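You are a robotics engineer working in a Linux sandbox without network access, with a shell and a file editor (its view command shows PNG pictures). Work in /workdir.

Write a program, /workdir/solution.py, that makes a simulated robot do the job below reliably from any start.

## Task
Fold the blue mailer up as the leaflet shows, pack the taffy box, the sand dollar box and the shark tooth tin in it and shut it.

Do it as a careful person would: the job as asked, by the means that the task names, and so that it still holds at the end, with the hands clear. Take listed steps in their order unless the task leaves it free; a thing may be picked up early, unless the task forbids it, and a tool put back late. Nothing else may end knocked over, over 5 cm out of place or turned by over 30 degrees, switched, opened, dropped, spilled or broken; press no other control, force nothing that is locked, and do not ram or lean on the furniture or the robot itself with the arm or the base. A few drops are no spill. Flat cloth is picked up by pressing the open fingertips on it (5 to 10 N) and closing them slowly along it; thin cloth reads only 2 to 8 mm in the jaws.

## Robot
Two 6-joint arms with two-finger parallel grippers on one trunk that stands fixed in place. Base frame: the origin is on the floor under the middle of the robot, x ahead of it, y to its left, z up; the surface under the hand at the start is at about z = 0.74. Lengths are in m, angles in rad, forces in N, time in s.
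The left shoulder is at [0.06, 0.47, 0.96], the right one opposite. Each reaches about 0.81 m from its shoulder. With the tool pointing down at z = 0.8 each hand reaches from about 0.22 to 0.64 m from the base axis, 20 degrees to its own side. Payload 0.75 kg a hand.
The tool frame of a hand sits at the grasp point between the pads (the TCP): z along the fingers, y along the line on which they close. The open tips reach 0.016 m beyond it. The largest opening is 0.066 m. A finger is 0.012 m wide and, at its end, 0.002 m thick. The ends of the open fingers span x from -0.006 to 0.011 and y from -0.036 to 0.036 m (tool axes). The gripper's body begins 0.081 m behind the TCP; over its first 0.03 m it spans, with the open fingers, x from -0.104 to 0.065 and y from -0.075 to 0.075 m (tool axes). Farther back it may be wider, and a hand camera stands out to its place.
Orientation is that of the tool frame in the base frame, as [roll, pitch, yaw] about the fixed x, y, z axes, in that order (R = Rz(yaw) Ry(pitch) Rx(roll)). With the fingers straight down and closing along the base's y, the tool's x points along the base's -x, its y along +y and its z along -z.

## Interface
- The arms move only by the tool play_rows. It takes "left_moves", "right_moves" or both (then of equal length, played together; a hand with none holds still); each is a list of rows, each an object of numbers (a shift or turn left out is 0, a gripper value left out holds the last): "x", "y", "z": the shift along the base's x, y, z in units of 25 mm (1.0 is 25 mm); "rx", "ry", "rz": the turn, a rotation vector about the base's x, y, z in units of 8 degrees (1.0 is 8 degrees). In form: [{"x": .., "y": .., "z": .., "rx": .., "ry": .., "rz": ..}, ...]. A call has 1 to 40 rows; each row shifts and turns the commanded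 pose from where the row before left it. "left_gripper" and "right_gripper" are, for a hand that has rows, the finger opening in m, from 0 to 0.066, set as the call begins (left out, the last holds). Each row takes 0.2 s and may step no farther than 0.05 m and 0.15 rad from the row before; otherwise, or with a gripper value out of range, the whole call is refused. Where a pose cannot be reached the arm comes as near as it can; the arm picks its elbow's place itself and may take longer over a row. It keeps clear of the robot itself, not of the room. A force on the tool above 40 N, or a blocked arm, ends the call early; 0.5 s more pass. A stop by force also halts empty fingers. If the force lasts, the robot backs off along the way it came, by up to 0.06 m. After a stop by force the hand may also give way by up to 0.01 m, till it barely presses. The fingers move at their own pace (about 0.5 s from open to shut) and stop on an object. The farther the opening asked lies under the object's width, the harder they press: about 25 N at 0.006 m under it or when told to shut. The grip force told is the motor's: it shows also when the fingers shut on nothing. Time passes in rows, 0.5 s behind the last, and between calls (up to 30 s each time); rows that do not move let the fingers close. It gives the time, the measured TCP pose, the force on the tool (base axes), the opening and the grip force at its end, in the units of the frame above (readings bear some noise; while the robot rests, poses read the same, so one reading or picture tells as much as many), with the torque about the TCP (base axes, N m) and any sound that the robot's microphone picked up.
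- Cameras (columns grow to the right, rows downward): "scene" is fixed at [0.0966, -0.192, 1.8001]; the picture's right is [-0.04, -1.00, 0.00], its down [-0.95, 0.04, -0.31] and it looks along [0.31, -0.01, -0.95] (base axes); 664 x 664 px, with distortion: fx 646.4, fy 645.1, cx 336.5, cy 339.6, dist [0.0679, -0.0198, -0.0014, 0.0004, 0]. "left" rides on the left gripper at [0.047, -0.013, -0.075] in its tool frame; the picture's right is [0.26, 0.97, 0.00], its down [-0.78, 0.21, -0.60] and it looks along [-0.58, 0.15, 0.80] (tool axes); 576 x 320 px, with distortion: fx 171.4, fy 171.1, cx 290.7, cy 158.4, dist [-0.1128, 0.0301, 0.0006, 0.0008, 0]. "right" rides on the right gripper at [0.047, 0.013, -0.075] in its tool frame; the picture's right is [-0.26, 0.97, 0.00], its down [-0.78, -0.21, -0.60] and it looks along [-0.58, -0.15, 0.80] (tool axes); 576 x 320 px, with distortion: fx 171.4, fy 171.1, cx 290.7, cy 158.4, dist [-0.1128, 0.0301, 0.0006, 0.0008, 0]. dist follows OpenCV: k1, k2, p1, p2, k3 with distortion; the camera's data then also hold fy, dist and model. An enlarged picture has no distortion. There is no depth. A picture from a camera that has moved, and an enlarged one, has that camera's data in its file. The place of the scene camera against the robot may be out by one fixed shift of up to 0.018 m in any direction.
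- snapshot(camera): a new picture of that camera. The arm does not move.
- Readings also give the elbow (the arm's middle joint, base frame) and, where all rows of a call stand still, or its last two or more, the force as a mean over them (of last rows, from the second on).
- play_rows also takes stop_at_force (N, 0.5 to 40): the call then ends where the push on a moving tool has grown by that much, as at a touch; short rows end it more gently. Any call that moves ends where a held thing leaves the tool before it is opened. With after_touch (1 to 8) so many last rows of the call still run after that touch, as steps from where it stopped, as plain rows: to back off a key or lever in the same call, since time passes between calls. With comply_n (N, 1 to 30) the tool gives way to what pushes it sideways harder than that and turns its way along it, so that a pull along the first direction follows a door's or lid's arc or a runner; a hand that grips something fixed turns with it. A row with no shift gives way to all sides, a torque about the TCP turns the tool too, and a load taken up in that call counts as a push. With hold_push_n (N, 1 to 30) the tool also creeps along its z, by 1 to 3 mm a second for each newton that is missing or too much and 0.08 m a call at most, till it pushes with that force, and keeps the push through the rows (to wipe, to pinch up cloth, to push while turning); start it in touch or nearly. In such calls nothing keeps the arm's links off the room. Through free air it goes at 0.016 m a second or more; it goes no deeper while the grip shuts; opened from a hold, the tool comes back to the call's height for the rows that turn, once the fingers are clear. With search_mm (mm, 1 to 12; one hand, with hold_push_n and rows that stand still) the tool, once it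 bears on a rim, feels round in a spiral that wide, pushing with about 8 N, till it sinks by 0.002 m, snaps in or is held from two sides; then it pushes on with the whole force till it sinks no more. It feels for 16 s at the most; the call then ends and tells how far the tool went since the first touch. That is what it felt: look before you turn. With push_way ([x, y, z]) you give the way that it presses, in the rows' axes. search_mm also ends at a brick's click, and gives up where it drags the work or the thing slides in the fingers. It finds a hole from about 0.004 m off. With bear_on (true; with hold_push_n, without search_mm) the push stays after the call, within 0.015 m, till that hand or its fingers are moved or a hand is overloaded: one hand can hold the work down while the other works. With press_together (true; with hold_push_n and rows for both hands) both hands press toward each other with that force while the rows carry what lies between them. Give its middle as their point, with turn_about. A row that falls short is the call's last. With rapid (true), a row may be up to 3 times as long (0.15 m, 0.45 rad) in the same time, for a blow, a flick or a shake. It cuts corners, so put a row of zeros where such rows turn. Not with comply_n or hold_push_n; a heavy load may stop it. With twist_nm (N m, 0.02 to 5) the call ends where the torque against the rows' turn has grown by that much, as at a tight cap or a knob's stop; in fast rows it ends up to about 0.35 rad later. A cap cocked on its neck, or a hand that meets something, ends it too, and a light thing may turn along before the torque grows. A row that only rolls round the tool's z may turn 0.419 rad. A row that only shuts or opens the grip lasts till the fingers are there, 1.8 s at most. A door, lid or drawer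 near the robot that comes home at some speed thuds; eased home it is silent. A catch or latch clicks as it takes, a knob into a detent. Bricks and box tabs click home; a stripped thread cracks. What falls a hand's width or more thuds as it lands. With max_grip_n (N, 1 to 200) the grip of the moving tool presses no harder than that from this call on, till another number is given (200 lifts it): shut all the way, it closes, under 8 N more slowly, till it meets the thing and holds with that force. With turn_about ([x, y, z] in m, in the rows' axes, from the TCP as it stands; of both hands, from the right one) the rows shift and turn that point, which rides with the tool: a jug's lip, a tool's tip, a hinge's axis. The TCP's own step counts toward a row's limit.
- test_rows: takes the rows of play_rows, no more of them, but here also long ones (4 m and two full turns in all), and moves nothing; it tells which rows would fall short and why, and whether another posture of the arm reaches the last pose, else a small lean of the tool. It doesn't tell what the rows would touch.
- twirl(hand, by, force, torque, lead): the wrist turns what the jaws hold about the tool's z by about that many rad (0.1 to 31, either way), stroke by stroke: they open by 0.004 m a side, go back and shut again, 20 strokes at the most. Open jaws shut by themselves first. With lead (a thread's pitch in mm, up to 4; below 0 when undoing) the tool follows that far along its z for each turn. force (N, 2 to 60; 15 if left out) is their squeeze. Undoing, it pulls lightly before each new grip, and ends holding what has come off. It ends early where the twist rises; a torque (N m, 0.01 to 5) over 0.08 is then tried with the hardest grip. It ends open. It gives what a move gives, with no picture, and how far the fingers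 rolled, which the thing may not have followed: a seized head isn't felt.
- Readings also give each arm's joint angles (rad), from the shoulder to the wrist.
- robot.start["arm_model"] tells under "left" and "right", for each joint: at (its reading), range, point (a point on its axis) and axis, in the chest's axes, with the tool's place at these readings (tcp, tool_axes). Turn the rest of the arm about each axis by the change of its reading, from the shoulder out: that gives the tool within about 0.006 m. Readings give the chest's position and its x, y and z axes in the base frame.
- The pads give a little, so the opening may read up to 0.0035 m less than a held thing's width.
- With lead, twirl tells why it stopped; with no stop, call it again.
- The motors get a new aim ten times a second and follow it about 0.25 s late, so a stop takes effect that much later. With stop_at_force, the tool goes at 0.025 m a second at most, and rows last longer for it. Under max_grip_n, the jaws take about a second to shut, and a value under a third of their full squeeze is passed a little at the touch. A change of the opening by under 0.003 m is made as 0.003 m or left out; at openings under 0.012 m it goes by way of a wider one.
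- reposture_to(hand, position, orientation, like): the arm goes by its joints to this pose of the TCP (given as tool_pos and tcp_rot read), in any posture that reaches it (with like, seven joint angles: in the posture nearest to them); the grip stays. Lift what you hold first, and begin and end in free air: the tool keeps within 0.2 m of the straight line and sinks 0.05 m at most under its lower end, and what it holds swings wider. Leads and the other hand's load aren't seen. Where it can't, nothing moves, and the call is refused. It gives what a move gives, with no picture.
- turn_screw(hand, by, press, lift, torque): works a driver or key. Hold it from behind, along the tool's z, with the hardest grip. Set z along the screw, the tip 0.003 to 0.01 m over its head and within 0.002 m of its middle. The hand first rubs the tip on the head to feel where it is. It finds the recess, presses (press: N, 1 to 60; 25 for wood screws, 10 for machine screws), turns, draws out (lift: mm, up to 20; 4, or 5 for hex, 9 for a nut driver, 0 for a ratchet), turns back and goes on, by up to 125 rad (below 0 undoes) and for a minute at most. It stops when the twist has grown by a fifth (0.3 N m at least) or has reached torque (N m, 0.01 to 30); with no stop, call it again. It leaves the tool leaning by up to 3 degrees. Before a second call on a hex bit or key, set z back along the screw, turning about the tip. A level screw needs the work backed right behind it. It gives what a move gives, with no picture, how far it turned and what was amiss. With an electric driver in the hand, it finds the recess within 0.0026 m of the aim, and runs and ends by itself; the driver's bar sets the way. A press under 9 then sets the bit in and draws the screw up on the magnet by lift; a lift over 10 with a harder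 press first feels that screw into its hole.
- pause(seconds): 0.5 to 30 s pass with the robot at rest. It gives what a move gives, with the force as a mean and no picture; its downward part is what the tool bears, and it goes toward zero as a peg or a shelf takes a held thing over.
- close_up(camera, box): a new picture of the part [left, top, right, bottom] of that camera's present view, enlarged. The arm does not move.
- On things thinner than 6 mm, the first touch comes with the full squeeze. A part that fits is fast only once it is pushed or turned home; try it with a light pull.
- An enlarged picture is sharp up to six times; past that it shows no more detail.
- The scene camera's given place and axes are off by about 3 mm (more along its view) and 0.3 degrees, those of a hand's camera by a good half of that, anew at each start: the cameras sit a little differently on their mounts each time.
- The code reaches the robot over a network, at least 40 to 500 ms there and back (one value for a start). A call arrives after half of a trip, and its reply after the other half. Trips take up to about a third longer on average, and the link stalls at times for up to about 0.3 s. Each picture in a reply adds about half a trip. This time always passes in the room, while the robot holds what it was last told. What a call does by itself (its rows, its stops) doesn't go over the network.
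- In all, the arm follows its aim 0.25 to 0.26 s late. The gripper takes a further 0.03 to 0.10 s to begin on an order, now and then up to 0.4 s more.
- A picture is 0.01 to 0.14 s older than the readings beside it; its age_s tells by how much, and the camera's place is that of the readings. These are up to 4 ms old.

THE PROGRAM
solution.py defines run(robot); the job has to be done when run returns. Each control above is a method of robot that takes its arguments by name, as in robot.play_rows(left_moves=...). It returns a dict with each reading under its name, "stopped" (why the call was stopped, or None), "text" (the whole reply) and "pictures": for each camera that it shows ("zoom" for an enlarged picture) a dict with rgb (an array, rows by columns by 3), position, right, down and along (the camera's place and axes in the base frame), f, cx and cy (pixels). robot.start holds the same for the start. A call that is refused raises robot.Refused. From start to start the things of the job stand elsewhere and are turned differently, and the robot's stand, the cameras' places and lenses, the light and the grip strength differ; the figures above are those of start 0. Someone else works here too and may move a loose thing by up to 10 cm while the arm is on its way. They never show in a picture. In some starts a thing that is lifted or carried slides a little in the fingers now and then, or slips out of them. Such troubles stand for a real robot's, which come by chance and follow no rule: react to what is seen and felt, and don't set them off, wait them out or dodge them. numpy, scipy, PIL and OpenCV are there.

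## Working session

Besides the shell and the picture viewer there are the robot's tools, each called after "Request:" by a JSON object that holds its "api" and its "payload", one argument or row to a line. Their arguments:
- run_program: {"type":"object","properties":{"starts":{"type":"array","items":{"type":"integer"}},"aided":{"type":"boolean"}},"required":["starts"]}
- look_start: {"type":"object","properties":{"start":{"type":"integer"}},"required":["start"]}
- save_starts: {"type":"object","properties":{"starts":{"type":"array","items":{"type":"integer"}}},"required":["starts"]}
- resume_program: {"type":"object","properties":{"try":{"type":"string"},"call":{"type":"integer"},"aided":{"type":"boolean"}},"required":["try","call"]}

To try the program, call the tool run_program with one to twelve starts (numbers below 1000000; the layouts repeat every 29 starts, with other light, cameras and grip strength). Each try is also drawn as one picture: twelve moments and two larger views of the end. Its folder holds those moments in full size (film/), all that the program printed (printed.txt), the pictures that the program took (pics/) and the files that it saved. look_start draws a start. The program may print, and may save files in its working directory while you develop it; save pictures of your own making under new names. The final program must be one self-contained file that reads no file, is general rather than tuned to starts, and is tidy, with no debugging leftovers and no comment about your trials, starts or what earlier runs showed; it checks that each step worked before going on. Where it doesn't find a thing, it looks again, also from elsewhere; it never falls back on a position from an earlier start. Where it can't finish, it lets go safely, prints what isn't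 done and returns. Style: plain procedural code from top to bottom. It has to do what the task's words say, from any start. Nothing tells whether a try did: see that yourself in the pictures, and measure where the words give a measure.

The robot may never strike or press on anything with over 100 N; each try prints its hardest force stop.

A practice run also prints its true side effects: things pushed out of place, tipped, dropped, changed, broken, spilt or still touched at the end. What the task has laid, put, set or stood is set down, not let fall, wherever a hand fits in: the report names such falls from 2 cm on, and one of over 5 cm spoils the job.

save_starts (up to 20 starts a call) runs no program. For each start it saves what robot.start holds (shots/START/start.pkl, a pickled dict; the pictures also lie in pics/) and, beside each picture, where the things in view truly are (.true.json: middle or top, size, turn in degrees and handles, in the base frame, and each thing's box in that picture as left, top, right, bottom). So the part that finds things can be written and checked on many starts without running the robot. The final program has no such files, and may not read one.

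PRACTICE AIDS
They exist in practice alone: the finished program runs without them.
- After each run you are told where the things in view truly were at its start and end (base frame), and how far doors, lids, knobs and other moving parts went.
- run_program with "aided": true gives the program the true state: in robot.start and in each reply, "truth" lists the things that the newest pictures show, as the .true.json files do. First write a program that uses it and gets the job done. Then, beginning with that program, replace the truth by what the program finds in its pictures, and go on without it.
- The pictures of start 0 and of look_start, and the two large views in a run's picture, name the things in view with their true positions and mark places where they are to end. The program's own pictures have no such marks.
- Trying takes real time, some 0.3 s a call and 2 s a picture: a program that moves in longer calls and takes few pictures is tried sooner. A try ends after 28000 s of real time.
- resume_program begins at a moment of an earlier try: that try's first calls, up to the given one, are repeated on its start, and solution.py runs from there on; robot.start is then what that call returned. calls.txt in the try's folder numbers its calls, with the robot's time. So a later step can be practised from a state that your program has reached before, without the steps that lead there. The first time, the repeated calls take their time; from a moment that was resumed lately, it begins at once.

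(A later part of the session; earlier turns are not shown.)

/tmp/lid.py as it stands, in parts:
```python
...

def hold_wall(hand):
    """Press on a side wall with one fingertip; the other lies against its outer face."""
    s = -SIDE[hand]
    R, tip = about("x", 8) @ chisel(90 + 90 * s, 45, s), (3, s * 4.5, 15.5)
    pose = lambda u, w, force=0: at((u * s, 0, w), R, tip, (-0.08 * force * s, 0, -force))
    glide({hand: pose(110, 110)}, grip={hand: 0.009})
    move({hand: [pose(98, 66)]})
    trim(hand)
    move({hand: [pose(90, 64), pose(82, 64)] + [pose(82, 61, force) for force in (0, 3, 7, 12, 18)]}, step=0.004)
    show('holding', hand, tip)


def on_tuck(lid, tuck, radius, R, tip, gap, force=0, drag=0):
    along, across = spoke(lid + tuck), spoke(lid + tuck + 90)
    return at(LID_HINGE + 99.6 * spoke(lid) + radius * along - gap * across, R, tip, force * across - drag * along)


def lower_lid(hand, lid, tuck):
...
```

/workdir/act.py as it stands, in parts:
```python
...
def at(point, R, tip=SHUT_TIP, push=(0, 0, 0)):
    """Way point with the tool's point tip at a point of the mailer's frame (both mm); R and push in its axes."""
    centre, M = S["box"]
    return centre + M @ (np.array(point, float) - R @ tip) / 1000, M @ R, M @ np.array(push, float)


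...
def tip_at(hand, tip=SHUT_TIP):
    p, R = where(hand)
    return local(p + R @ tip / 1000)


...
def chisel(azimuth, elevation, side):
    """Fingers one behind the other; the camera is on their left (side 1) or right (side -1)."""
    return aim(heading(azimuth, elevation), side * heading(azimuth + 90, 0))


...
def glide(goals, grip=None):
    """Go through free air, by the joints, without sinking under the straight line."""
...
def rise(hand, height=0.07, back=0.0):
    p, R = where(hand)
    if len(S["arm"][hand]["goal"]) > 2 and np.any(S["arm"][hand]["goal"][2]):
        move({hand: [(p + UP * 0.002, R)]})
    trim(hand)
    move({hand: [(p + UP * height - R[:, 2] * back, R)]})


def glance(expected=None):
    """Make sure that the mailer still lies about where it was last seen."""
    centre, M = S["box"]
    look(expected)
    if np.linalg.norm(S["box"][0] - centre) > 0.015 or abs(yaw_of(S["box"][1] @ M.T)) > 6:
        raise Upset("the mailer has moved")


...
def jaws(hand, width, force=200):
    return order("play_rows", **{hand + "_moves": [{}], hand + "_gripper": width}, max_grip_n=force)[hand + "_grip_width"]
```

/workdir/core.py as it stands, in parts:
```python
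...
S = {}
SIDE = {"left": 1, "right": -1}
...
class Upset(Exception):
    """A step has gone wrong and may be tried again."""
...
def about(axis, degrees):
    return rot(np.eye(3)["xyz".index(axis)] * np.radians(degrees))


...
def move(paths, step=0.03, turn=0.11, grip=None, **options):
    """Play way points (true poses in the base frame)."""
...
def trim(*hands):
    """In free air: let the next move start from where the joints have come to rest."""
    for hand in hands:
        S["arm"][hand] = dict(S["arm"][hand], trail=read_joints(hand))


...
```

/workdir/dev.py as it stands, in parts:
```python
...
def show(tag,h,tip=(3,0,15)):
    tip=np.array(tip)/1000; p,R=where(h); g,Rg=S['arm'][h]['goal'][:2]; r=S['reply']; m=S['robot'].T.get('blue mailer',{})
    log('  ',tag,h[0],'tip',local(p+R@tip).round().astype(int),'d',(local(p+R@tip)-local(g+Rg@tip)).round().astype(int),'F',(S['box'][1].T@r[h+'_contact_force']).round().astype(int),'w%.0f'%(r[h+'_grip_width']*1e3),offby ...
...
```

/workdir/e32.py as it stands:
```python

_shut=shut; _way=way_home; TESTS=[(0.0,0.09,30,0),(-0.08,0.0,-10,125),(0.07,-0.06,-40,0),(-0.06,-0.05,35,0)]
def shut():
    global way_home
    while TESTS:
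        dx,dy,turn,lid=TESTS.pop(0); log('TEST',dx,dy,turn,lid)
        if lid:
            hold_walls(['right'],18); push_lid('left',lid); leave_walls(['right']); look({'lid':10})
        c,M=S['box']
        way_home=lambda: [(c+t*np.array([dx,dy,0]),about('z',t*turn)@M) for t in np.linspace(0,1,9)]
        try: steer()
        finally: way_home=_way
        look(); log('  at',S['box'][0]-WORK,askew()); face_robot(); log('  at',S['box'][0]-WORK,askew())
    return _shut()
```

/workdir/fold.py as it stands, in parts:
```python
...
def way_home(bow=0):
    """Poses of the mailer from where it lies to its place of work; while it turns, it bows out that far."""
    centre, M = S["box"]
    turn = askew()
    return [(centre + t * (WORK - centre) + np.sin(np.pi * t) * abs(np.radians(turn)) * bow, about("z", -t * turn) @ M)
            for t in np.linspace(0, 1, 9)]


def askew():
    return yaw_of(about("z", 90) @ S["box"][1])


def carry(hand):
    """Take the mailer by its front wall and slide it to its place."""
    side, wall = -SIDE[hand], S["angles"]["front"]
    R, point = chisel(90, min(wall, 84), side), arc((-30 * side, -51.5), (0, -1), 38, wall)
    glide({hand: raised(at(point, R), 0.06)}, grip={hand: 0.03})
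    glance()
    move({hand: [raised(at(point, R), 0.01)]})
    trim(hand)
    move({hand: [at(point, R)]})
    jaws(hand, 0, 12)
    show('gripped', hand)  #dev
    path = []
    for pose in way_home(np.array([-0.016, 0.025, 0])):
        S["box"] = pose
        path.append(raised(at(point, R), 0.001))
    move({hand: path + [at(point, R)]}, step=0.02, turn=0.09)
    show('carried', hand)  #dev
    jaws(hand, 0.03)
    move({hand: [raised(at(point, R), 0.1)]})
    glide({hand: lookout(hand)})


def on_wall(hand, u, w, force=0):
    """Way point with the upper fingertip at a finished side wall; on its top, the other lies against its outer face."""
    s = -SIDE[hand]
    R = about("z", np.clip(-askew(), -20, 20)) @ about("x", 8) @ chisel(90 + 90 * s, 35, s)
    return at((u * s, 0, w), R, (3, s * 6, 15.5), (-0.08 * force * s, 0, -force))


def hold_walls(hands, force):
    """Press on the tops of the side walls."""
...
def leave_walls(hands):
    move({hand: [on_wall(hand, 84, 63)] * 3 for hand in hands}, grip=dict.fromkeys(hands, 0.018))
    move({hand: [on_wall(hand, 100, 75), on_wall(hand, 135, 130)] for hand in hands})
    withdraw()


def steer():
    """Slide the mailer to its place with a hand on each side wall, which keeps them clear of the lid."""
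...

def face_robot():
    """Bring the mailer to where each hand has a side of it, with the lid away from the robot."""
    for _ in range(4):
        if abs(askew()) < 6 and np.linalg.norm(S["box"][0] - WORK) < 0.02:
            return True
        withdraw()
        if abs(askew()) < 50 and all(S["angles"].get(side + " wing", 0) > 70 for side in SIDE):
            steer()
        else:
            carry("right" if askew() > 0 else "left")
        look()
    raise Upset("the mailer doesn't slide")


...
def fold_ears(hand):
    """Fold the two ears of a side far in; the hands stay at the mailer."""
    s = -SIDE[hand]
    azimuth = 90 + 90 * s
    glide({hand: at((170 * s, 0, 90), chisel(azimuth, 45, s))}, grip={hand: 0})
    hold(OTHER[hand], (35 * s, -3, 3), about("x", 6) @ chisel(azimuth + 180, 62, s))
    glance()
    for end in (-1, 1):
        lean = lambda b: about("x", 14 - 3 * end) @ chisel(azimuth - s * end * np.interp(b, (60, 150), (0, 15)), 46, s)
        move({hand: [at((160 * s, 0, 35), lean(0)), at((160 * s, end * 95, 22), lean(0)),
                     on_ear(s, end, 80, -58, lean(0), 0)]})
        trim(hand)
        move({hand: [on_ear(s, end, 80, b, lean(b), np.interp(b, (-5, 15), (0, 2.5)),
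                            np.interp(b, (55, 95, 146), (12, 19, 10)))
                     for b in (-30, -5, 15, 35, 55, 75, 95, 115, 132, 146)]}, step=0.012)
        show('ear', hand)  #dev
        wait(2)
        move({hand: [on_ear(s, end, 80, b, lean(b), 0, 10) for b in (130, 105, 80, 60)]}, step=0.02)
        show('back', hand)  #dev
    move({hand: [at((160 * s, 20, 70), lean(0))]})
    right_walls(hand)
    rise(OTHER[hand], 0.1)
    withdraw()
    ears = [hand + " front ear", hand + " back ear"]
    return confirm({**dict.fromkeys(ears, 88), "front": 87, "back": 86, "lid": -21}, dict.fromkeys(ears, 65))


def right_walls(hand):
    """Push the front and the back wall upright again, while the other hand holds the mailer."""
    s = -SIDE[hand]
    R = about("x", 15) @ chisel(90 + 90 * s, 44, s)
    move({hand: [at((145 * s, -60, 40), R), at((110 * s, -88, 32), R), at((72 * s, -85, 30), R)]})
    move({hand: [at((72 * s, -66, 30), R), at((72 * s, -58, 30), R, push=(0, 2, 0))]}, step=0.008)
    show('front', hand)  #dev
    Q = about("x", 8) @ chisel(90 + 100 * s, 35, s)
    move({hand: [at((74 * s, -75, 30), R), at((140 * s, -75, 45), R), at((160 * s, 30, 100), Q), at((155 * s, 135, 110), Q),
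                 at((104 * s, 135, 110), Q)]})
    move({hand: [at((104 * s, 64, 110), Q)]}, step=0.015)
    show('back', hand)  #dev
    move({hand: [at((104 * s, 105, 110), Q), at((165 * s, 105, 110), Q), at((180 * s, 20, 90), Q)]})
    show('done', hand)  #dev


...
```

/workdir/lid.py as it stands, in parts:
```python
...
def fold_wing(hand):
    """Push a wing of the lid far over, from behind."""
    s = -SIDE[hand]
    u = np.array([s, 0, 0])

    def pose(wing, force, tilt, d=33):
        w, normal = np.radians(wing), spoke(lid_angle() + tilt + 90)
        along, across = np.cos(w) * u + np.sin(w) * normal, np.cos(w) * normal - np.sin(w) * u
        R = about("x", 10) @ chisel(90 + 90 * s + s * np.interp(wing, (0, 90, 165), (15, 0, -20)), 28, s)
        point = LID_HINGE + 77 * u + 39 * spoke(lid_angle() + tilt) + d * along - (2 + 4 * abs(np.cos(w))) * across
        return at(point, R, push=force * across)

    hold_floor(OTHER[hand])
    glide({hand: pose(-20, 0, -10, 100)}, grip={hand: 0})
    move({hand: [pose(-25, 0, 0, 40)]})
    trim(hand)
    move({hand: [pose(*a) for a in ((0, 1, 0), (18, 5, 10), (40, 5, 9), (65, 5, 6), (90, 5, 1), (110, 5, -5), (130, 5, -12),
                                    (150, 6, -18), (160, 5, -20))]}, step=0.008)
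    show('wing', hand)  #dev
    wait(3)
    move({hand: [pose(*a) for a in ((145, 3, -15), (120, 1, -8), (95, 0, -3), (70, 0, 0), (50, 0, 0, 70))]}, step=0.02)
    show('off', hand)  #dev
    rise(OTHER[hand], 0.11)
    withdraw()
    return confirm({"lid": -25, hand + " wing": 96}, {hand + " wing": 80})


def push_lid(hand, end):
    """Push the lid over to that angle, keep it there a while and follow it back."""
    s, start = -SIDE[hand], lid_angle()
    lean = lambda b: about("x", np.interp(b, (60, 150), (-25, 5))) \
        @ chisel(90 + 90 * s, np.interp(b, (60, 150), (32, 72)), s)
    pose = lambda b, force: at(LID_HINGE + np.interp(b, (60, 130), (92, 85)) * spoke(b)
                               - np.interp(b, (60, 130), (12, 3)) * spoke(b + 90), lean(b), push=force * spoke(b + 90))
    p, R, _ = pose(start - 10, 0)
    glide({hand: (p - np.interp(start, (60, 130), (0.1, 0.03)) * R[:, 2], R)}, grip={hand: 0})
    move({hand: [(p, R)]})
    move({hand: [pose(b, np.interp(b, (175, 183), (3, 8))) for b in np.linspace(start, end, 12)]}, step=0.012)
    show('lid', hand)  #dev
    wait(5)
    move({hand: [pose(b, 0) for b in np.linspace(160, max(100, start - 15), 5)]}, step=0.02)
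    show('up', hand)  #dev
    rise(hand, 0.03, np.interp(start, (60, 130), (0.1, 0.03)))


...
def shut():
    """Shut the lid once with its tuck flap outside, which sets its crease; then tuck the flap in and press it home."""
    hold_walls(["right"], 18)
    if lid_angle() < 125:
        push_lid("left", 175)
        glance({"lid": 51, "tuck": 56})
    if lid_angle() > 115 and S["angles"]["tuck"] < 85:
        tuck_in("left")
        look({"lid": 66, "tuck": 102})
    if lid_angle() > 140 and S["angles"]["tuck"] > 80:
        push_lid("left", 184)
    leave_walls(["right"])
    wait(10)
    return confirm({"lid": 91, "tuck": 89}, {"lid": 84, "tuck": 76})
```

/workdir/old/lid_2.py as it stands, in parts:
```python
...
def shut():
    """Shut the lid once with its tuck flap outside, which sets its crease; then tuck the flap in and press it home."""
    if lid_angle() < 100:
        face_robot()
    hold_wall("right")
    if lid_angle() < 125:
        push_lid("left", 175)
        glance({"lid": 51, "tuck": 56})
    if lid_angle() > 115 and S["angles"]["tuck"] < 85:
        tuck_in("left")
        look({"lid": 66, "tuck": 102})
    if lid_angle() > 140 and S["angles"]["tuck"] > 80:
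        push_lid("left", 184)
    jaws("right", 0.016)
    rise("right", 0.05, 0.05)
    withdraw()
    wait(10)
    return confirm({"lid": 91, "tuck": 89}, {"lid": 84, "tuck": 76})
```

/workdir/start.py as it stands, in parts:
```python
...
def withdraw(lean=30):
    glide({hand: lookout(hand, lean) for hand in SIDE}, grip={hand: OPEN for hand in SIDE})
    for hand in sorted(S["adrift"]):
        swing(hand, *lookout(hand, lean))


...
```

```bash
cd /workdir; cut -c1-150 runs/070_start3005/log.txt | head -130
```

```text
inexact 875.2 [0.3874, 0.2677, 0.9908]
RESUMED /workdir/runs/066_start3005/ck_577_875.2_0.388.pkl
STEP shutting the lid
TEST 0.0 0.09 30 0
  LOOK 52  err(-1.1 -1.7 y0.2) moved 1 mis 0.139 505 0.139 505 
   holding l tip [-82   2  62] d [0 2 1] F [ 2  1 12] w13 box(-0 -2 y0)  lI=96
   holding r tip [84  0 60] d [ 2  0 -1] F [-3  5  9] w13 box(-0 -2 y0)  
   steered l tip [-87   1  53] d [-5  1 -8] F [ 4  4 -9] w12 box(11 17 y-15)  
   steered r tip [92 -1 58] d [10 -1 -3] F [  4 -13  13] w14 box(11 17 y-15)  
  LOOK 53  err(-2.4 -1.6 y0.9) moved 20 mis 0.0617 586 0.0617 586 
  at [0.0301 0.0895 0.    ] 16.066376769956985
  LOOK 54  err(-2.3 -1.8 y1.0) moved 0 mis 0.101 501 0.101 501 
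   holding l tip [-83   5  61] d [-1  5  0] F [ 3  4 13] w14 box(-1 -1 y0)  
   holding r tip [86 -1 60] d [ 4 -1 -1] F [ 1 -2 10] w14 box(-1 -1 y0)  
   steered l tip [-90  10  61] d [-8 10  0] F [-9 -6 14] w14 box(-9 16 y8)  lI=88 lT=91
   steered r tip [87 -6 50] d [  5  -6 -11] F [-6  8 -8] w12 box(-9 16 y8)  
  LOOK 55  err(-1.6 -0.7 y0.9) moved 16 mis 0.108 527 0.108 527 
  LOOK 56  err(-1.5 -1.2 y0.9) moved 1 mis 0.106 500 0.106 500 
   holding l tip [-83   2  61] d [-1  2  0] F [3 4 9] w14 box(-1 -1 y1)  
   holding r tip [84 -1 60] d [ 2 -1 -1] F [-2  1  9] w13 box(-1 -1 y1)  
   steered l tip [-87   9  62] d [-5  9  1] F [4 9 1] w13 box(-4 15 y7)  
   steered r tip [86 -3 61] d [ 4 -3  0] F [-4  7  1] w12 box(-4 15 y7)  
  LOOK 57  err(-0.7 -1.2 y0.7) moved 16 mis 0.101 531 0.101 531 
  LOOK 58  err(-0.7 -1.7 y0.6) moved 1 mis 0.102 507 0.102 507 
   holding l tip [-82   3  61] d [0 3 0] F [ 2  6 10] w14 box(0 -1 y1)  
   holding r tip [85 -1 60] d [ 3 -1 -1] F [-3  3 10] w13 box(0 -1 y1)  
   steered l tip [-86   8  61] d [-4  8  0] F [3 8 1] w13 box(-3 15 y7)  
   steered r tip [86  0 61] d [4 0 0] F [-4  8 -1] w12 box(-3 15 y7)  
  LOOK 59  err(-0.8 -0.3 y0.2) moved 14 mis 0.092 523 0.092 523 
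  LOOK 60  err(-0.7 -0.8 y0.3) moved 0 mis 0.102 511 0.102 511 
   holding l tip [-81   3  61] d [1 3 0] F [-1 -1 15] w13 box(1 -1 y0)  
   holding r tip [87  0 60] d [ 5  0 -1] F [-2  7  7] w13 box(1 -1 y0)  
   steered l tip [-84   6  61] d [-2  6  0] F [4 9 2] w12 box(-0 14 y7)  
   steered r tip [88  2 61] d [6 2 0] F [-4  8 -2] w12 box(-0 14 y7)  
  LOOK 61  err(-0.7 -0.9 y0.4) moved 15 mis 0.0983 525 0.0983 525 
UPSET shutting the lid the mailer doesn't slide
STEP shutting the lid
  LOOK 62  err(-0.6 -0.8 y0.5) moved 0 mis 0.0942 528 0.0942 528 Lid=-24(+2) Tuck=55(-3) lW=99(+1) rW=99(+2)
  LOOK 63  err(-0.7 -1.4 y0.4) moved 1 mis 0.106 492 0.106 492 
   holding l tip [-81   3  61] d [1 3 0] F [ 0  1 14] w14 box(0 -1 y0)  
   holding r tip [86 -2 59] d [ 4 -2 -2] F [-3  6  7] w13 box(0 -1 y0)  
   steered l tip [-84   6  61] d [-2  6  0] F [4 8 2] w13 box(1 14 y7)  
   steered r tip [89  1 61] d [7 1 0] F [-4  8 -3] w13 box(1 14 y7)  
  LOOK 64  err(-0.9 -1.0 y0.6) moved 15 mis 0.0912 534 0.0912 534 
  LOOK 65  err(-0.8 -1.4 y0.7) moved 0 mis 0.106 510 0.106 510 
   holding l tip [-82   2  61] d [0 2 0] F [ 0  2 12] w14 box(0 -1 y1)  
   holding r tip [85 -2 60] d [ 3 -2 -1] F [-3  6  6] w13 box(0 -1 y1)  
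   steered l tip [-82   3  62] d [0 3 1] F [4 8 3] w13 box(2 14 y7)  
   steered r tip [90  1 61] d [8 1 0] F [-5  9 -2] w12 box(2 14 y7)  
  LOOK 66  err(-1.6 -1.1 y0.7) moved 15 mis 0.0911 533 0.0911 533 
  LOOK 67  err(-1.4 -1.5 y0.8) moved 0 mis 0.102 507 0.102 507 
   holding l tip [-82   2  61] d [0 2 0] F [-1  0 16] w14 box(-0 -1 y1)  
   holding r tip [86 -4 60] d [ 4 -4 -1] F [-1  1  9] w14 box(-0 -1 y1)  
   steered l tip [-81   3  61] d [1 3 0] F [5 8 3] w13 box(3 14 y7)  
   steered r tip [90  3 60] d [ 8  3 -1] F [-3  7  0] w13 box(3 14 y7)  
  LOOK 68  err(-1.6 -1.2 y0.8) moved 16 mis 0.104 527 0.104 527 
  LOOK 69  err(-1.5 -1.5 y0.9) moved 0 mis 0.106 500 0.106 500 
   holding l tip [-81   2  61] d [1 2 0] F [-1  1 13] w14 box(1 -1 y1)  
   holding r tip [86 -3 60] d [ 4 -3 -1] F [-3  3  9] w13 box(1 -1 y1)  
   steered l tip [-81   2  61] d [1 2 0] F [4 8 2] w13 box(4 15 y7)  
   steered r tip [91  4 61] d [9 4 0] F [-3  8  0] w12 box(4 15 y7)  
  LOOK 70  err(-1.4 -0.2 y0.4) moved 15 mis 0.101 531 0.101 531 
UPSET shutting the lid the mailer doesn't slide
STEP shutting the lid
  LOOK 71  err(-1.4 -0.2 y0.3) moved 0 mis 0.104 531 0.104 531 Lid=-24(+2) Tuck=56(-3) lW=98(+1) rW=99(+2)
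TEST -0.08 0.0 -10 125
  LOOK 72  err(-1.4 -0.2 y0.3) moved 0 mis 0.0843 515 0.0843 515 
   holding r tip [86 -3 59] d [ 4 -3 -2] F [-2  4 20] w15 box(-1 -0 y0)  
   lid l tip [  0   5 127] d [ 0 -1 -4] F [11 12 -1] w0 box(-2 -1 y0)  B=91 Lid=37
   up l tip [  0  45 144] d [ 0  1 -3] F [ -9 -10   1] w0 box(-1 -1 y0)  Lid=30
  LOOK 73  err(-0.5 -0.6 y0.4) moved 1 mis 0.0572 495 0.0572 495 Lid=33(+3) lW=84(-13)
  LOOK 74  err(-0.4 -1.2 y0.4) moved 1 mis 0.0755 493 0.0755 493 Tuck=52(-6) lW=83(-14)
   holding l tip [-81   2  61] d [1 2 0] F [-3 -1 16] w14 box(1 -0 y0)  lI=85 lT=94
   holding r tip [87 -3 60] d [ 5 -3 -1] F [-4  6  7] w13 box(1 -0 y0)  
   steered l tip [-82  -1  56] d [ 0 -1 -5] F [2 6 0] w13 box(7 58 y-4) t12 
   steered r tip [88  3 61] d [6 3 0] F [-5  7  0] w13 box(7 58 y-4) t12 
  LOOK 75  err(-0.8 -0.4 y0.9) moved 57 mis 0.0594 499 0.0594 499 lW=81(-16)
  at [-0.0099 -0.0164  0.    ] -8.894910221654204
  LOOK 76  err(-0.8 -0.8 y0.8) moved 0 mis 0.0765 486 0.0765 486 lW=81(-16)
   holding l tip [-82   3  61] d [0 3 0] F [ 3  4 11] w14 box(1 -0 y1)  
   holding r tip [87 -2 60] d [ 5 -2 -1] F [-4  4  8] w13 box(1 -0 y1)  
   steered l tip [-78   0  61] d [4 0 0] F [7 8 2] w13 box(5 -4 y-1)  
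   steered r tip [87 -5 60] d [ 5 -5 -1] F [ 8 -9 13] w14 box(5 -4 y-1)  
  LOOK 77  err(-0.7 -0.0 y0.7) moved 7 mis 0.0353 505 lW=81(-16)
  at [-0.0041 -0.0053  0.    ] -1.6545311083990613
TEST 0.07 -0.06 -40 0
  LOOK 78  err(-0.6 -0.9 y0.6) moved 1 mis 0.121 484 0.121 484 lW=81(-16)
   holding l tip [-80   4  60] d [ 2  4 -1] F [ 3  4 10] w14 box(1 0 y1)  
   holding r tip [87 -2 60] d [ 5 -2 -1] F [-4  4  8] w13 box(1 0 y1)  
   steered l tip [-80  -1  59] d [ 2 -1 -2] F [  2 -20  15] w16 box(1 -1 y7)  
   steered r tip [89  1 60] d [ 7  1 -1] F [-6  2 -2] w13 box(1 -1 y7)  
  LOOK 79  err(-1.9 -1.3 y1.0) moved 3 mis 0.0254 594 lW=78(-19)
  at [ 0.0648 -0.0679  0.    ] -36.0101384449563
  LOOK 80  err(-2.0 -1.6 y0.8) moved 0 mis 0.0641 464 0.0641 464 lW=78(-19)
   holding l tip [-90  -6  38] d [ -8  -6 -23] F [-3  4  2] w12 box(2 -0 y-0)  
   holding r tip [89  2 60] d [ 7  2 -1] F [0 1 9] w13 box(2 -0 y-0)  
UPSET shutting the lid a finger has missed the wall
STEP shutting the lid
  LOOK 81 FAIL err(-1.2 -0.8 y0.6) moved 11 mis 0.0268 597 Lid=31(+3) Tuck=56(-3) lW=78(-19) rW=96(-1)
  LOOK 82  err(-1.3 -1.1 y0.6) moved 0 mis 0.0639 458 0.0639 458 lW=79(-18)
   holding l tip [-84   1  60] d [-2  1 -1] F [-2 -6 16] w14 box(-1 -1 y1)  
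   holding r tip [87  2 59] d [ 5  2 -2] F [-4  4  7] w14 box(-1 -1 y1)  
   steered l tip [-79   0  61] d [3 0 0] F [5 8 1] w14 box(6 3 y-1)  
   steered r tip [92  3 60] d [10  3 -1] F [ 7 -5 12] w13 box(6 3 y-1)  
  LOOK 83  err(-0.7 -0.4 y0.6) moved 7 mis 0.0528 480 0.0528 480 lW=81(-16)
TEST -0.06 -0.05 35 0
  LOOK 84  err(-0.6 -1.2 y0.5) moved 1 mis 0.124 481 0.124 481 lW=81(-16)
   holding l tip [-82   2  61] d [0 2 0] F [ 0 -2 15] w14 box(0 -1 y1)  
   holding r tip [87 -1 60] d [ 5 -1 -1] F [ 1 -2 11] w13 box(0 -1 y1)  
   steered l tip [-79  14  61] d [ 3 14  0] F [4 3 5] w13 box(1 -0 y-15)  
   steered r tip [94 -7 52] d [12 -7 -9] F [ 1 -8  4] w11 box(1 -0 y-15)  
  LOOK 85  err(0.6 0.5 y0.7) moved 1 mis 0.0552 496 0.0552 496 lW=81(-16)
  at [-0.0578 -0.0562  0.    ] 20.327424624140694
  LOOK 86  err(-0.0 0.1 y0.9) moved 1 mis 0.0656 407 0.0656 407 lW=80(-17)
   holding l tip [-80   1  61] d [2 1 0] F [-1  1 16] w13 box(5 0 y-0)  
   holding r tip [89 -1 60] d [ 7 -1 -1] F [0 2 8] w13 box(5 0 y-0)  
   steered l tip [-83  -5  47] d [ -1  -5 -14] F [-4 -7  4] w12 box(9 -10 y7)  
   steered r tip [89  3 58] d [ 7  3 -3] F [ 5 -1 11] w15 box(9 -10 y7)  
  LOOK 87  err(-1.1 -0.6 y0.2) moved 11 mis 0.0433 508 0.0433 508 lW=83(-14)
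  at [-0.0084 -0.0076  0.    ] 4.788295598704481
  LOOK 88  err(-0.9 -0.9 y0.1) moved 0 mis 0.0488 501 0.0488 501 lW=84(-13)
   holding r tip [86 -1 59] d [ 4 -1 -2] F [-3  6 19] w15 box(-1 -1 y0)  
   lid l tip [ -1 -29  67] d [-1  2 -3] F [ 1  1 11] w0 box(-1 -1 y0)  F=90 Lid=85 Tuck=50
   up l tip [ -1  35 141] d [-1 -2 -5] F [ -9 -10   1] w0 box(0 -1 y0)  Lid=51
  LOOK 89  err(-0.2 1.4 y-0.6) moved 2 mis 0.0284 642 Lid=54(+2) Tuck=50(-1) lW=76(-21)
   tuck144/50 l tip [ 25 -65 102] d [ 0  0 -7] F [18  6 -1] w57 box(-0 1 y-1)  Lid=56 Tuck=57
   tuck135/76 l tip [ 25 -51 105] d [ 0 -1 -7] F [-15  -7   0] w57 box(-0 1 y-1)  Lid=52 Tuck=74
   tuck138/90 l tip [ 26 -46  93] d [ 1  1 -7] F [ 3 -2  6] w57 box(-0 1 y-1)  Lid=56 Tuck=94
   tuck141/103 l tip [ 25 -44  80] d [  0  -2 -10] F [-12 -10   4] w57 box(-0 1 y-1)  Lid=61 Tuck=104
   tuck143/116 l tip [ 25 -28  79] d [ 0  8 -5] F [-15  -9   4] w57 box(-0 1 y-1)  B=88 Tuck=132
```

```bash
cd /workdir; python3 - <<'E'
s=open('fold.py').read()
a=s.index('def on_wall(hand'); b=s.index('def face_robot')
s=s[:a]+'''def clasp():
    """Take the mailer between the hands by its side walls, which keeps them clear of the lid, and slide it to its place."""
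    def pose(hand, u, w, force=0):
        s = -SIDE[hand]
        R = about("z", np.clip(-askew(), -20, 20)) @ about("x", 8) @ chisel(90 + 90 * s, 40, s)
        return at((u * s, 0, w), R, push=(-force * s, 0, 0))

    glide({hand: pose(hand, 135, 100) for hand in SIDE}, grip=dict.fromkeys(SIDE, 0))
    glance()
    move({hand: [pose(hand, 105, 30)] for hand in SIDE})
    trim(*SIDE)
    move({hand: [pose(hand, 91, 28, force) for force in (0, 3, 6, 8)] for hand in SIDE}, step=0.005)
    for hand in SIDE: show('clasped', hand)  #dev
    paths = {hand: [] for hand in SIDE}
    for box in way_home():
        S["box"] = box
        for hand in SIDE:
            paths[hand].append(pose(hand, 91, 30, 8))
    move(paths, step=0.01, turn=0.05)
    for hand in SIDE: show('steered', hand)  #dev
    move({hand: [pose(hand, 91, 28, 4), pose(hand, 93, 28), pose(hand, 108, 32), pose(hand, 135, 100)] for hand in SIDE})
    withdraw()


'''+s[b:]
s=s.replace('''+ " wing", 0) > 70 for side in SIDE):
            steer()''','''+ " wing", 0) > 45 for side in SIDE):
            clasp()''').replace('''    for pose in way_home(np.array([-0.016, 0.025, 0])):
        S["box"] = pose
''','''    for box in way_home(np.array([-0.016, 0.025, 0])):
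        S["box"] = box
''')
open('fold.py','w').write(s)
s=open('lid.py').read()
b=s.index('def push_lid')
s=s[:b]+'''def hold_wall(hand):
    """Press on a side wall with one fingertip; the other lies against its outer face."""
    s = -SIDE[hand]
    R, tip = about("x", 8) @ chisel(90 + 90 * s, 35, s), (3, s * 6, 15.5)
    pose = lambda u, w, force=0: at((u * s, 0, w), R, tip, (-0.08 * force * s, 0, -force))
    S["holder"] = hand
    glide({hand: pose(125, 110)}, grip={hand: 0.012})
    glance()
    move({hand: [pose(100, 68)]})
    trim(hand)
    move({hand: [pose(91, 67), pose(82, 67)] + [pose(82, 61, force) for force in (0, 3, 7, 12, 18)]}, step=0.004)
    show('holding', hand, tip)  #dev
    if tip_at(hand, tip)[2] < 52:
        raise Upset("the finger has missed the wall")


'''+s[b:]
s=s.replace('hold_walls(["right"], 18)','hold_wall("right")').replace('''    leave_walls(["right"])
''','''    jaws("right", 0.019)
    rise("right", 0.05, 0.05)
    withdraw()
''')
open('lid.py','w').write(s)
s=open('e32.py').read()
s=s.replace("hold_walls(['right'],18)","hold_wall('right')").replace("leave_walls(['right'])","jaws('right',.019); rise('right',.05,.05); withdraw()").replace('steer()','clasp()')
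open('e32.py','w').write(s)
E
./B e32.py; python3 dry.py 21 | sed -n '/shutting/,$p'
```

```text
-- shutting the lid t=875
282 run:1670 shut:1693 clasp:1313 {'l box': (-16, 'dummy/Lid')}
289 shut:1695 face_robot:1326 clasp:1313 {'r box': (-14, 'rail/rW')}
298 run:1670 shut:1690 push_lid:1560 {'l box': (-3, 'dummy/Tuck')}
320 run:1670 shut:1693 clasp:1313 {'l q2': 67}
321 run:1670 shut:1693 clasp:1315 {'l q2': 67}
325 shut:1695 face_robot:1326 clasp:1304 {'l q2': 68}
326 shut:1695 face_robot:1326 clasp:1306 {'l q2': 65}
327 shut:1695 face_robot:1326 clasp:1313 {'l q2': 65, 'l box': (0, 'rail/lW')}
333 run:1670 shut:1693 clasp:1313 {'l q4': -169}
334 run:1670 shut:1693 clasp:1315 {'l q4': -169, 'l wristx': np.float64(0.188)}
335 clasp:1316 withdraw:836 glide:750 {'l wristx': np.float64(0.202)}
337 face_robot:1326 clasp:1302 glide:750 {'l wristx': np.float64(0.189)}
338 shut:1695 face_robot:1326 clasp:1304 {'l q4': -170, 'l wristx': np.float64(0.209)}
339 shut:1695 face_robot:1326 clasp:1306 {'l q4': -169}
340 shut:1695 face_robot:1326 clasp:1313 {'l q4': -169}
348 shut:1696 shut:1590 push_lid:1557 {'l box': (-7, 'rail/Tuck')}
349 shut:1696 shut:1590 push_lid:1560 {'l box': (-2, 'rail/Tuck')}
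dry: calls 369 looks 62 time 1220
```

Request:
{"api": "resume_program", "payload": {
  "try": "066_start3005",
  "call": 577,
  "aided": true
}}

```text
start 3005: the program ran to its end; ended at 1200 s after 189 calls; force stops 0; side effects: none; picture: runs/071_start3005/film.png
truly, at the start (base frame, m): blue mailer middle [0.316, -0.068, 0.741], turned -102.0 degrees; taffy box middle [0.525, 0.178, 0.748], turned 147.0 degrees; blue mailer inside top [0.32, -0.069, 0.743], turned -102.0 degrees; sand dollar box middle [0.64, -0.143, 0.748], turned 126.0 degrees; shark tooth tin middle [0.401, -0.276, 0.748], turned 128.0 degrees; blue mailer left wall top middle [0.348, 0.078, 0.741], turned to -0.0 degrees (shut 90.0, open 0.0); blue mailer left inner wall middle [0.354, 0.109, 0.741], turned to -0.0 degrees (shut 90.0, open 0.0); blue mailer left outer wall middle [0.341, 0.047, 0.741], turned to -0.0 degrees (shut 90.0, open 0.0); blue mailer left front ear middle [0.261, 0.054, 0.741], turned to -0.0 degrees (shut 90.0, open 0.0); blue mailer left back ear middle [0.416, 0.02, 0.741], turned to 0.0 degrees (shut 90.0, open 0.0); blue mailer right back ear middle [0.37, -0.19, 0.741], turned to 0.0 degrees (shut 90.0, open 0.0); blue mailer right lid wing middle [0.451, -0.198, 0.741], turned to 0.0 degrees (shut 90.0, open 0.0); blue mailer right inner wall middle [0.277, -0.245, 0.741], turned to -0.0 degrees (shut 90.0, open 0.0); blue mailer right wall top middle [0.284, -0.215, 0.741], turned to -0.0 degrees (shut 90.0, open 0.0); blue mailer front wall middle [0.237, -0.051, 0.741], turned to 0.0 degrees (shut 90.0, open 0.0); blue mailer left lid wing middle [0.493, -0.007, 0.741], turned to 0.0 degrees (shut 90.0, open 0.0)
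truly, at the end (base frame, m): blue mailer middle [0.388, 0.003, 0.742], turned -90.0 degrees; blue mailer left wall top middle [0.388, 0.088, 0.8], turned to 81.5 degrees (shut 90.0, open 0.0); blue mailer right wall top middle [0.388, -0.082, 0.799], turned to 94.9 degrees (shut 90.0, open 0.0); blue mailer left outer wall middle [0.388, 0.091, 0.771], turned to 89.6 degrees (shut 90.0, open 0.0); blue mailer right outer wall middle [0.388, -0.086, 0.771], turned to 89.5 degrees (shut 90.0, open 0.0); blue mailer left inner wall middle [0.388, 0.084, 0.772], turned to 97.7 degrees (shut 90.0, open 0.0); blue mailer left lid wing middle [0.389, 0.077, 0.776], turned to 96.4 degrees (shut 90.0, open 0.0); blue mailer left front ear middle [0.358, 0.088, 0.769], turned to 89.4 degrees (shut 90.0, open 0.0); blue mailer right inner wall middle [0.388, -0.079, 0.771], turned to 84.3 degrees (shut 90.0, open 0.0); blue mailer right lid wing middle [0.389, -0.072, 0.776], turned to 96.4 degrees (shut 90.0, open 0.0); blue mailer right front ear middle [0.359, -0.082, 0.769], turned to 89.4 degrees (shut 90.0, open 0.0); blue mailer lid middle [0.389, 0.003, 0.797], turned to 91.4 degrees (shut 90.0, open 0.0); blue mailer back wall middle [0.439, 0.003, 0.771], turned to 91.1 degrees (shut 90.0, open 0.0); blue mailer tuck flap middle [0.339, 0.003, 0.77], turned to 88.1 degrees (shut 90.0, open 0.0); blue mailer front wall middle [0.336, 0.003, 0.77], turned to 89.3 degrees (shut 90.0, open 0.0); leaflet middle [0.736, -0.474, 0.873], turned -95.0 degrees
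truly, parts that move: blue mailer left wall top turns from 90 (shut) to 0 (open) degrees: -0 at the start, -0 to 81.5 on the way, 81.5 at the end; blue mailer left inner wall turns from 90 (shut) to 0 (open) degrees: -0 at the start, -0 to 97.8 on the way, 97.7 at the end; blue mailer left outer wall turns from 90 (shut) to 0 (open) degrees: -0 at the start, -0 to 90.4 on the way, 89.6 at the end; blue mailer left front ear turns from 90 (shut) to 0 (open) degrees: -0 at the start, -0 to 90 on the way, 89.4 at the end; blue mailer left back ear turns from 90 (shut) to 0 (open) degrees: 0 at the start, 0 to 0 on the way, 0 at the end; blue mailer right back ear turns from 90 (shut) to 0 (open) degrees: 0 at the start, 0 to 0 on the way, 0 at the end; blue mailer right lid wing turns from 90 (shut) to 0 (open) degrees: 0 at the start, 0 to 97.6 on the way, 96.4 at the end; blue mailer right inner wall turns from 90 (shut) to 0 (open) degrees: -0 at the start, -0 to 86.4 on the way, 84.3 at the end
```

```bash
cd /workdir; grep -v LOOK runs/071_start3005/log.txt | cut -c1-130 | head -90
```

```text
inexact 875.2 [0.3874, 0.2677, 0.9908]
RESUMED /workdir/runs/066_start3005/ck_577_875.2_0.388.pkl
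STEP shutting the lid
TEST 0.0 0.09 30 0
   clasped l tip [-89   3  31] d [2 3 3] F [-11  -8   3] w0 box(0 0 y0) t1 
   clasped r tip [91  2 29] d [0 2 1] F [ 7  1 -1] w0 box(0 0 y0) t1 
   steered l tip [-88   5  32] d [3 5 2] F [  1   5 -11] w0 box(1 -0 y-2) t1 
   steered r tip [94 -4 28] d [ 3 -4 -2] F [  8 -13   4] w0 box(1 -0 y-2) t1 
  at [0.0108 0.0869 0.    ] 28.33073843700085
   clasped l tip [-88   4  30] d [3 4 2] F [-9 -1 -3] w0 box(1 0 y-0)  
   clasped r tip [94 -2 29] d [ 3 -2  1] F [10 -6  3] w0 box(1 0 y-0)  
   steered l tip [-89   2  31] d [2 2 1] F [-11  -8   5] w0 box(-0 -2 y0) t1 
   steered r tip [91 -4 30] d [ 0 -4  0] F [ -1   9 -10] w0 box(-0 -2 y0) t1 
  at [ 0.0001 -0.0016  0.    ] -0.682496561328743
TEST -0.08 0.0 -10 125
   holding r tip [85  1 59] d [ 3  1 -2] F [-7  8 17] w15 box(-1 -1 y1)  
   lid l tip [  1   5 129] d [ 1 -2 -2] F [11 14 -1] w0 box(0 -2 y1)  B=91 Lid=36
   up l tip [ -1  47 145] d [-1  3 -3] F [ -8 -13   1] w0 box(0 -2 y1)  Lid=28
   clasped l tip [-89   2  30] d [2 2 2] F [-12  -5   2] w0 box(-0 -1 y1)  
   clasped r tip [90  0 31] d [-1  0  3] F [11 -4  2] w0 box(-0 -1 y1)  
   steered l tip [-90   2  30] d [1 2 0] F [ -3   7 -11] w0 box(1 3 y2)  
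   steered r tip [91  5 32] d [0 5 2] F [  0   7 -11] w0 box(1 3 y2)  
  at [-0.0807 -0.0057  0.    ] -9.811574308391064
   clasped l tip [-90   3  31] d [1 3 3] F [-10  -4   3] w0 box(-0 -0 y1) t1 
   clasped r tip [91  1 31] d [0 1 3] F [11  1 -1] w0 box(-0 -0 y1) t1 
   steered l tip [-89   3  32] d [2 3 2] F [-13  -9   4] w0 box(-0 -2 y0) t1 
   steered r tip [90 -2 31] d [-1 -2  1] F [11 -7  5] w0 box(-0 -2 y0) t1 
  at [-0.002 -0.001  0.   ] -0.5698214517053731
TEST 0.07 -0.06 -40 0
   clasped l tip [-88   3  32] d [3 3 4] F [-11  -7   4] w0 box(-0 -1 y1) t1 
   clasped r tip [91 -2 30] d [ 0 -2  2] F [11 -4  0] w0 box(-0 -1 y1) t1 
   steered l tip [-90  -3  26] d [ 1 -3 -4] F [ -2 -22   5] w0 box(0 -4 y6)  
   steered r tip [92  4 29] d [ 1  4 -1] F [ -2   4 -11] w0 box(0 -4 y6)  
  at [ 0.0655 -0.0615  0.    ] -35.91136650257762
   clasped l tip [-92  -2  27] d [-1 -2 -1] F [-6 -7  3] w0 box(-2 -1 y2)  
   clasped r tip [91  1 30] d [0 1 2] F [11 -2 -3] w0 box(-2 -1 y2)  
   steered l tip [-90   1  29] d [ 1  1 -1] F [  1   9 -10] w0 box(-1 -0 y0) t1 
   steered r tip [89 -2 33] d [-2 -2  3] F [11 -5  5] w0 box(-1 -0 y0) t1 
  at [0.0006 0.     0.    ] -0.13874983928944723
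TEST -0.06 -0.05 35 0
   clasped l tip [-90   3  32] d [1 3 4] F [-11  -6   1] w0 box(-1 -0 y1)  
   clasped r tip [90 -1 31] d [-1 -1  3] F [ 9 -3  3] w0 box(-1 -0 y1)  
   steered l tip [-89   5  31] d [2 5 1] F [  0   1 -11] w0 box(3 1 y-1)  
   steered r tip [94 -3 28] d [ 3 -3 -2] F [ 6 -9  4] w0 box(3 1 y-1)  
  at [-0.0586 -0.0501  0.    ] 33.063088891065966
   clasped l tip [-89   2  31] d [2 2 3] F [-16   0  -2] w0 box(2 1 y-0)  
   clasped r tip [94 -2 29] d [ 3 -2  1] F [9 0 3] w0 box(2 1 y-0)  
   steered l tip [-88  -2  33] d [ 3 -2  3] F [-10  -8   4] w0 box(2 -1 y1)  
   steered r tip [92 -1 32] d [ 1 -1  2] F [12 -5  4] w0 box(2 -1 y1)  
  at [-0.0002 -0.002   0.    ] -0.24741815852240903
   holding r tip [85 -1 59] d [ 3 -1 -2] F [-1  4 21] w15 box(-1 -1 y0)  
   lid l tip [ -2 -28  69] d [-2  3 -1] F [2 3 7] w0 box(-1 -1 y0)  Lid=84
   up l tip [ -2  42 146] d [-2  3  0] F [ -9 -12   1] w0 box(-1 -1 y0)  F=90 Lid=51 Tuck=55
   tuck143/52 l tip [ 26 -61 114] d [1 3 4] F [7 3 2] w57 box(-1 1 y-1)  
   tuck135/76 l tip [ 23 -48 111] d [-2  2 -1] F [-14  -7   0] w57 box(-1 1 y-1)  Tuck=72
   tuck138/90 l tip [ 24 -44 101] d [-1  3  1] F [ 3 -1  5] w57 box(-1 1 y-1)  Tuck=90
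   tuck141/103 l tip [ 24 -39  91] d [-1  4  1] F [-5 -7  4] w57 box(-1 1 y-1)  Lid=57 Tuck=107
   tuck143/116 l tip [ 24 -29  87] d [-1  7  4] F [ -9 -10   4] w58 box(-1 1 y-1)  B=88 Lid=60 Tuck=127
   tuck150/116 l tip [ 22 -28  76] d [-3 11  3] F [ 4 -2  5] w57 box(-1 1 y-1)  
   tuck157/114 l tip [ 21 -28  62] d [-4 13  0] F [ 2 -2  4] w57 box(-1 1 y-1)  Lid=66
   off l tip [ 24 -69 120] d [-1  1  0] F [ 2  1 -7] w57 box(-1 1 y-1)  B=91 Lid=61 Tuck=105
   lid l tip [ -3 -32  58] d [-3  1  1] F [-1  0 19] w0 box(-1 -1 y-0)  Lid=92 Tuck=88
   up l tip [ -2  -5 118] d [-2  3 -1] F [ 1  1 -7] w0 box(-1 -1 y-0)  
CKPT shutting the lid 761 t=1168
END 91.4 88.1
```

```bash
cd /workdir; python3 - <<'E'
s=open('lid.py').read()
s=s.replace("(15, 0, -20)), 28, s)","(15, 0, -20)), 28, -s)").replace("pose(-20, 0, -10, 100)","pose(-16, 0, -5, 90)")
open('lid.py','w').write(s)
E
./B; python3 dry.py 21 | sed -n '/right ears/,/packing the taffy/p'; cat >> e33.py <<'E'
_m=move
def move(paths,**k):
    r=_m(paths,**k)
    import traceback
    n=[f.name for f in traceback.extract_stack()]
    if 'fold_wing' in n and 'hold' not in n and 'withdraw' not in n: print(n[-2],{h:np.degrees(S['arm'][h]['q']).round() for h in paths})
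    return r
E
./B e33.py;  python3 dry.py 21 | grep -E '^(glide|fold_wing)'
```

```text
-- folding the right ears t=269
96 run:1662 face_robot:1328 carry:1288 {'r q6': 169}
97 face_robot:1328 carry:1290 jaws:817 {'r q6': 169}
108 run:1680 run:1662 fold_ears:1350 {'r leaf': -23, 'r box': (-1, 'rail/rW')}
109 run:1680 run:1662 fold_ears:1353 {'r leaf': -11}
114 run:1662 fold_ears:1361 right_walls:1376 {'r leaf': -33}
115 run:1662 fold_ears:1361 right_walls:1378 {'r leaf': -25}
116 run:1662 fold_ears:1361 right_walls:1380 {'r leaf': -17}
-- folding the left ears t=370
127 run:1680 run:1662 fold_ears:1350 {'l box': (-8, 'rail/lW')}
-- folding the left side t=438
-- folding the right side t=527
-- creasing the tuck flap t=616
213 crease_tuck:1483 hold_floor:1471 hold:796 {'r box': (-2, 'rail/rT')}
223 run:1665 crease_tuck:1499 rise:766 {'r box': (-3, 'rail/rI')}
-- folding the left wing t=672
228 fold_wing:1516 hold_floor:1471 hold:796 {'r box': (-2, 'rail/rT')}
233 run:1667 fold_wing:1526 rise:766 {'r box': (-3, 'rail/rI')}
235 fold_wing:1527 withdraw:836 glide:750 {'r box': (4, 'f-/Tuck')}
-- folding the right wing t=717
236 hold_floor:1471 hold:792 glide:750 {'l box': (2, 'f-/lW')}
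238 fold_wing:1516 hold_floor:1471 hold:796 {'l box': (-2, 'rail/lT')}
239 run:1667 fold_wing:1517 glide:750 {'r leaf': -6}
240 run:1680 run:1667 fold_wing:1518 {'r leaf': -6}
241 run:1680 run:1667 fold_wing:1520 {'r leaf': 6}
243 run:1667 fold_wing:1526 rise:766 {'l box': (-3, 'rail/lI')}
-- packing the taffy box t=761
glide {'left': array([ -15.,   44.,   90.,  -71.,   66., -131.])}
fold_wing {'left': array([ -22.,   44.,   88.,  -73.,   62., -134.])}
fold_wing {'left': array([ -38.,   35.,  109., -133.,   37., -107.])}
fold_wing {'left': array([ -24.,   29.,  113.,  -88.,   54., -123.])}
glide {'right': array([ 15.,  44.,  90.,  71.,  66., 131.])}
fold_wing {'right': array([ 22.,  44.,  88.,  73.,  62., 134.])}
fold_wing {'right': array([ 38.,  35., 109., 133.,  37., 108.])}
fold_wing {'right': array([ 24.,  29., 113.,  88.,  54., 124.])}
```

```bash
cd /workdir; python3 - <<'E'
s=open('fold.py').read()
old=s[s.index('    Q = about("x", 8) @ chisel(90 + 100 * s, 35, s)'):s.index("    show('done', hand)  #dev")]
new='''    Q = about("x", 12) @ chisel(90 + 88 * s, 35, s)
    move({hand: [at((74 * s, -75, 30), R), at((140 * s, -75, 45), R), at((160 * s, 30, 100), Q), at((155 * s, 130, 110), Q),
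                 at((108 * s, 134, 110), Q)]})
    move({hand: [at((108 * s, 68, 110), Q)]}, step=0.015)
    show('back', hand)  #dev
    move({hand: [at((108 * s, 107, 110), Q), at((165 * s, 107, 110), Q), at((180 * s, 20, 90), Q)]})
'''
s=s.replace(old,new).replace('at((160 * s, end * 95, 22), lean(0))','at((160 * s, end * 90, 22), lean(0))')
open('fold.py','w').write(s)
E
./B; python3 dry.py 21 | sed -n '/right ears/,/left side/p'; sed -n '/STEP folding the right ears/,/STEP folding the left side/p' runs/066_start3008/log.txt | cut -c1-140
```

```text
-- folding the right ears t=269
96 run:1662 face_robot:1328 carry:1288 {'r q6': 169}
97 face_robot:1328 carry:1290 jaws:817 {'r q6': 169}
108 run:1680 run:1662 fold_ears:1350 {'r leaf': -15, 'r box': (-1, 'rail/rW')}
109 run:1680 run:1662 fold_ears:1353 {'r leaf': -11}
114 run:1662 fold_ears:1361 right_walls:1376 {'r leaf': -27}
115 run:1662 fold_ears:1361 right_walls:1378 {'r leaf': -8}
116 run:1662 fold_ears:1361 right_walls:1380 {'r leaf': 9}
-- folding the left ears t=368
127 run:1680 run:1662 fold_ears:1350 {'l box': (-8, 'rail/lW')}
-- folding the left side t=434
STEP folding the right ears
  LOOK 21  err(0.3 0.2 y0.2) moved 0 mis 0.0119 1.11e+03 
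   gripped r tip [-31 -66  34] d [-1 -1 -3] F [-1 -1  4] w2 box(1 -1 y0)  
   carried r tip [-30 -67  35] d [ 0 -2 -2] F [14 -6  2] w2 box(1 -3 y0) t1 
  LOOK 22  err(-0.1 0.1 y-0.0) moved 4 mis 0.0186 1.16e+03 
  LOOK 23  err(-0.7 0.6 y-0.3) moved 1 mis 0.0209 1.01e+03 
   hold l tip [37 -3  5] d [2 0 2] F [ 7  5 20] w0 box(1 1 y0)  
  LOOK 24  err(-0.4 0.2 y-0.0) moved 2 mis 0.0239 788 
   ear r tip [ 54 -35  14] d [-2 -4 -1] F [ 6 -6  6] w0 box(-0 -0 y-0)  F=77 rFE=161
   back r tip [104 -25  15] d [-1 -1 -1] F [-5  7 -9] w0 box(-1 -0 y-0)  rFE=91
   ear r tip [56 33 16] d [0 1 1] F [ 6 -6  5] w0 box(-1 -0 y-0)  B=76 rBE=154
   back r tip [104  23  16] d [-1  0 -1] F [ 2 -3 -2] w0 box(-1 -0 y-0)  rBE=87
   front r tip [ 71 -59  30] d [-1 -1  0] F [  8 -10   7] w0 box(-1 -0 y-0)  F=93
   back r tip [106  67 110] d [2 3 0] F [-5 14 -5] w0 box(-1 -0 y-0)  B=93 F=89 Lid=-11 rW=8
   done r tip [179  20  89] d [-1  0 -1] F [-2 11 -8] w0 box(-1 -0 y-0)  B=86 Lid=-22 rW=2
  LOOK 25  err(0.2 -0.2 y0.2) moved 2 mis 0.0106 1.09e+03 rFE=88(-3) rBE=87(+1) F=89(-0) B=86(+1) Lid=-23(-1)
CKPT folding the right ears 318 t=488
STEP folding the left ears
  LOOK 26  err(-0.1 -0.3 y0.1) moved 0 mis 0.0197 1.06e+03 
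   hold r tip [-36  -5   4] d [-1 -2  1] F [-1 -1 22] w0 box(-1 1 y0)  
  LOOK 27  err(-0.1 -0.1 y0.2) moved 1 mis 0.0284 823 
   ear l tip [-54 -35  15] d [ 2 -3  0] F [-6 -4  5] w0 box(-0 -0 y0)  F=78 lFE=160
   back l tip [-104  -24   15] d [ 1  0 -1] F [ 4  7 -9] w0 box(-0 -0 y0)  lFE=90
   ear l tip [-55  33  16] d [1 2 0] F [-6 -5  4] w0 box(-0 -0 y0)  B=77 lBE=153
   back l tip [-104   25   14] d [ 0  1 -2] F [-2 -1 -4] w0 box(-0 -0 y0)  lBE=86
   front l tip [-71 -59  30] d [ 1 -1  0] F [ -7 -10   8] w0 box(0 -0 y0)  F=93
   back l tip [-106   68  109] d [-2  4 -1] F [ 4 12 -5] w0 box(-0 0 y-0)  B=93 F=89 Lid=-11 lW=8
   done l tip [-178   18   88] d [ 2 -2 -2] F [ 2  9 -6] w0 box(-0 -0 y0)  B=86 Lid=-22 lW=2
  LOOK 28  err(-0.0 -0.2 y0.1) moved 1 mis 0.0096 1.08e+03 lFE=88(-2) lBE=87(+1) F=89(-0) B=87(+1) Lid=-23(-2)
CKPT folding the left ears 352 t=551
STEP folding the left side
```

```bash
cd /workdir; for d in runs/05[0-9]_* runs/066*; do [ -f $d/log.txt ] && sed -n '/STEP folding the right ears/,/STEP folding the left side/p' $d/log.txt | grep -E '^   ear' | grep -o ' B=[0-9]*' ; done | sort | uniq -c | tr '\n' ' '; python3 - <<'E'
s=open('fold.py').read()
old=s[s.index('    Q = about("x", 12) @ chisel(90 + 88 * s, 35, s)'):s.index("    show('done', hand)  #dev")]
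new='''    Q = about("x", 10) @ chisel(90 + 90 * s, 35, s)
    move({hand: [at((74 * s, -75, 30), R), at((140 * s, -75, 45), R), at((160 * s, 30, 100), Q), at((155 * s, 118, 100), Q),
                 at((108 * s, 122, 100), Q)]})
    move({hand: [at((108 * s, 65, 100), Q)]}, step=0.015)
    show('back', hand)  #dev
    move({hand: [at((108 * s, 102, 100), Q), at((165 * s, 102, 100), Q), at((180 * s, 20, 90), Q)]})
'''
s=s.replace(old,new)
open('fold.py','w').write(s)
E
./B; python3 dry.py 21 | sed -n '/right ears/,/left side/p'
```

```text
      9  B=74      15  B=75      23  B=76       9  B=77       2  B=78 -- folding the right ears t=269
96 run:1662 face_robot:1328 carry:1288 {'r q6': 169}
97 face_robot:1328 carry:1290 jaws:817 {'r q6': 169}
108 run:1680 run:1662 fold_ears:1350 {'r leaf': -15, 'r box': (-1, 'rail/rW')}
109 run:1680 run:1662 fold_ears:1353 {'r leaf': -11}
114 run:1662 fold_ears:1361 right_walls:1376 {'r leaf': -28}
115 run:1662 fold_ears:1361 right_walls:1378 {'r leaf': -8}
116 run:1662 fold_ears:1361 right_walls:1380 {'r leaf': 2}
-- folding the left ears t=370
127 run:1680 run:1662 fold_ears:1350 {'l box': (-8, 'rail/lW')}
-- folding the left side t=436
```

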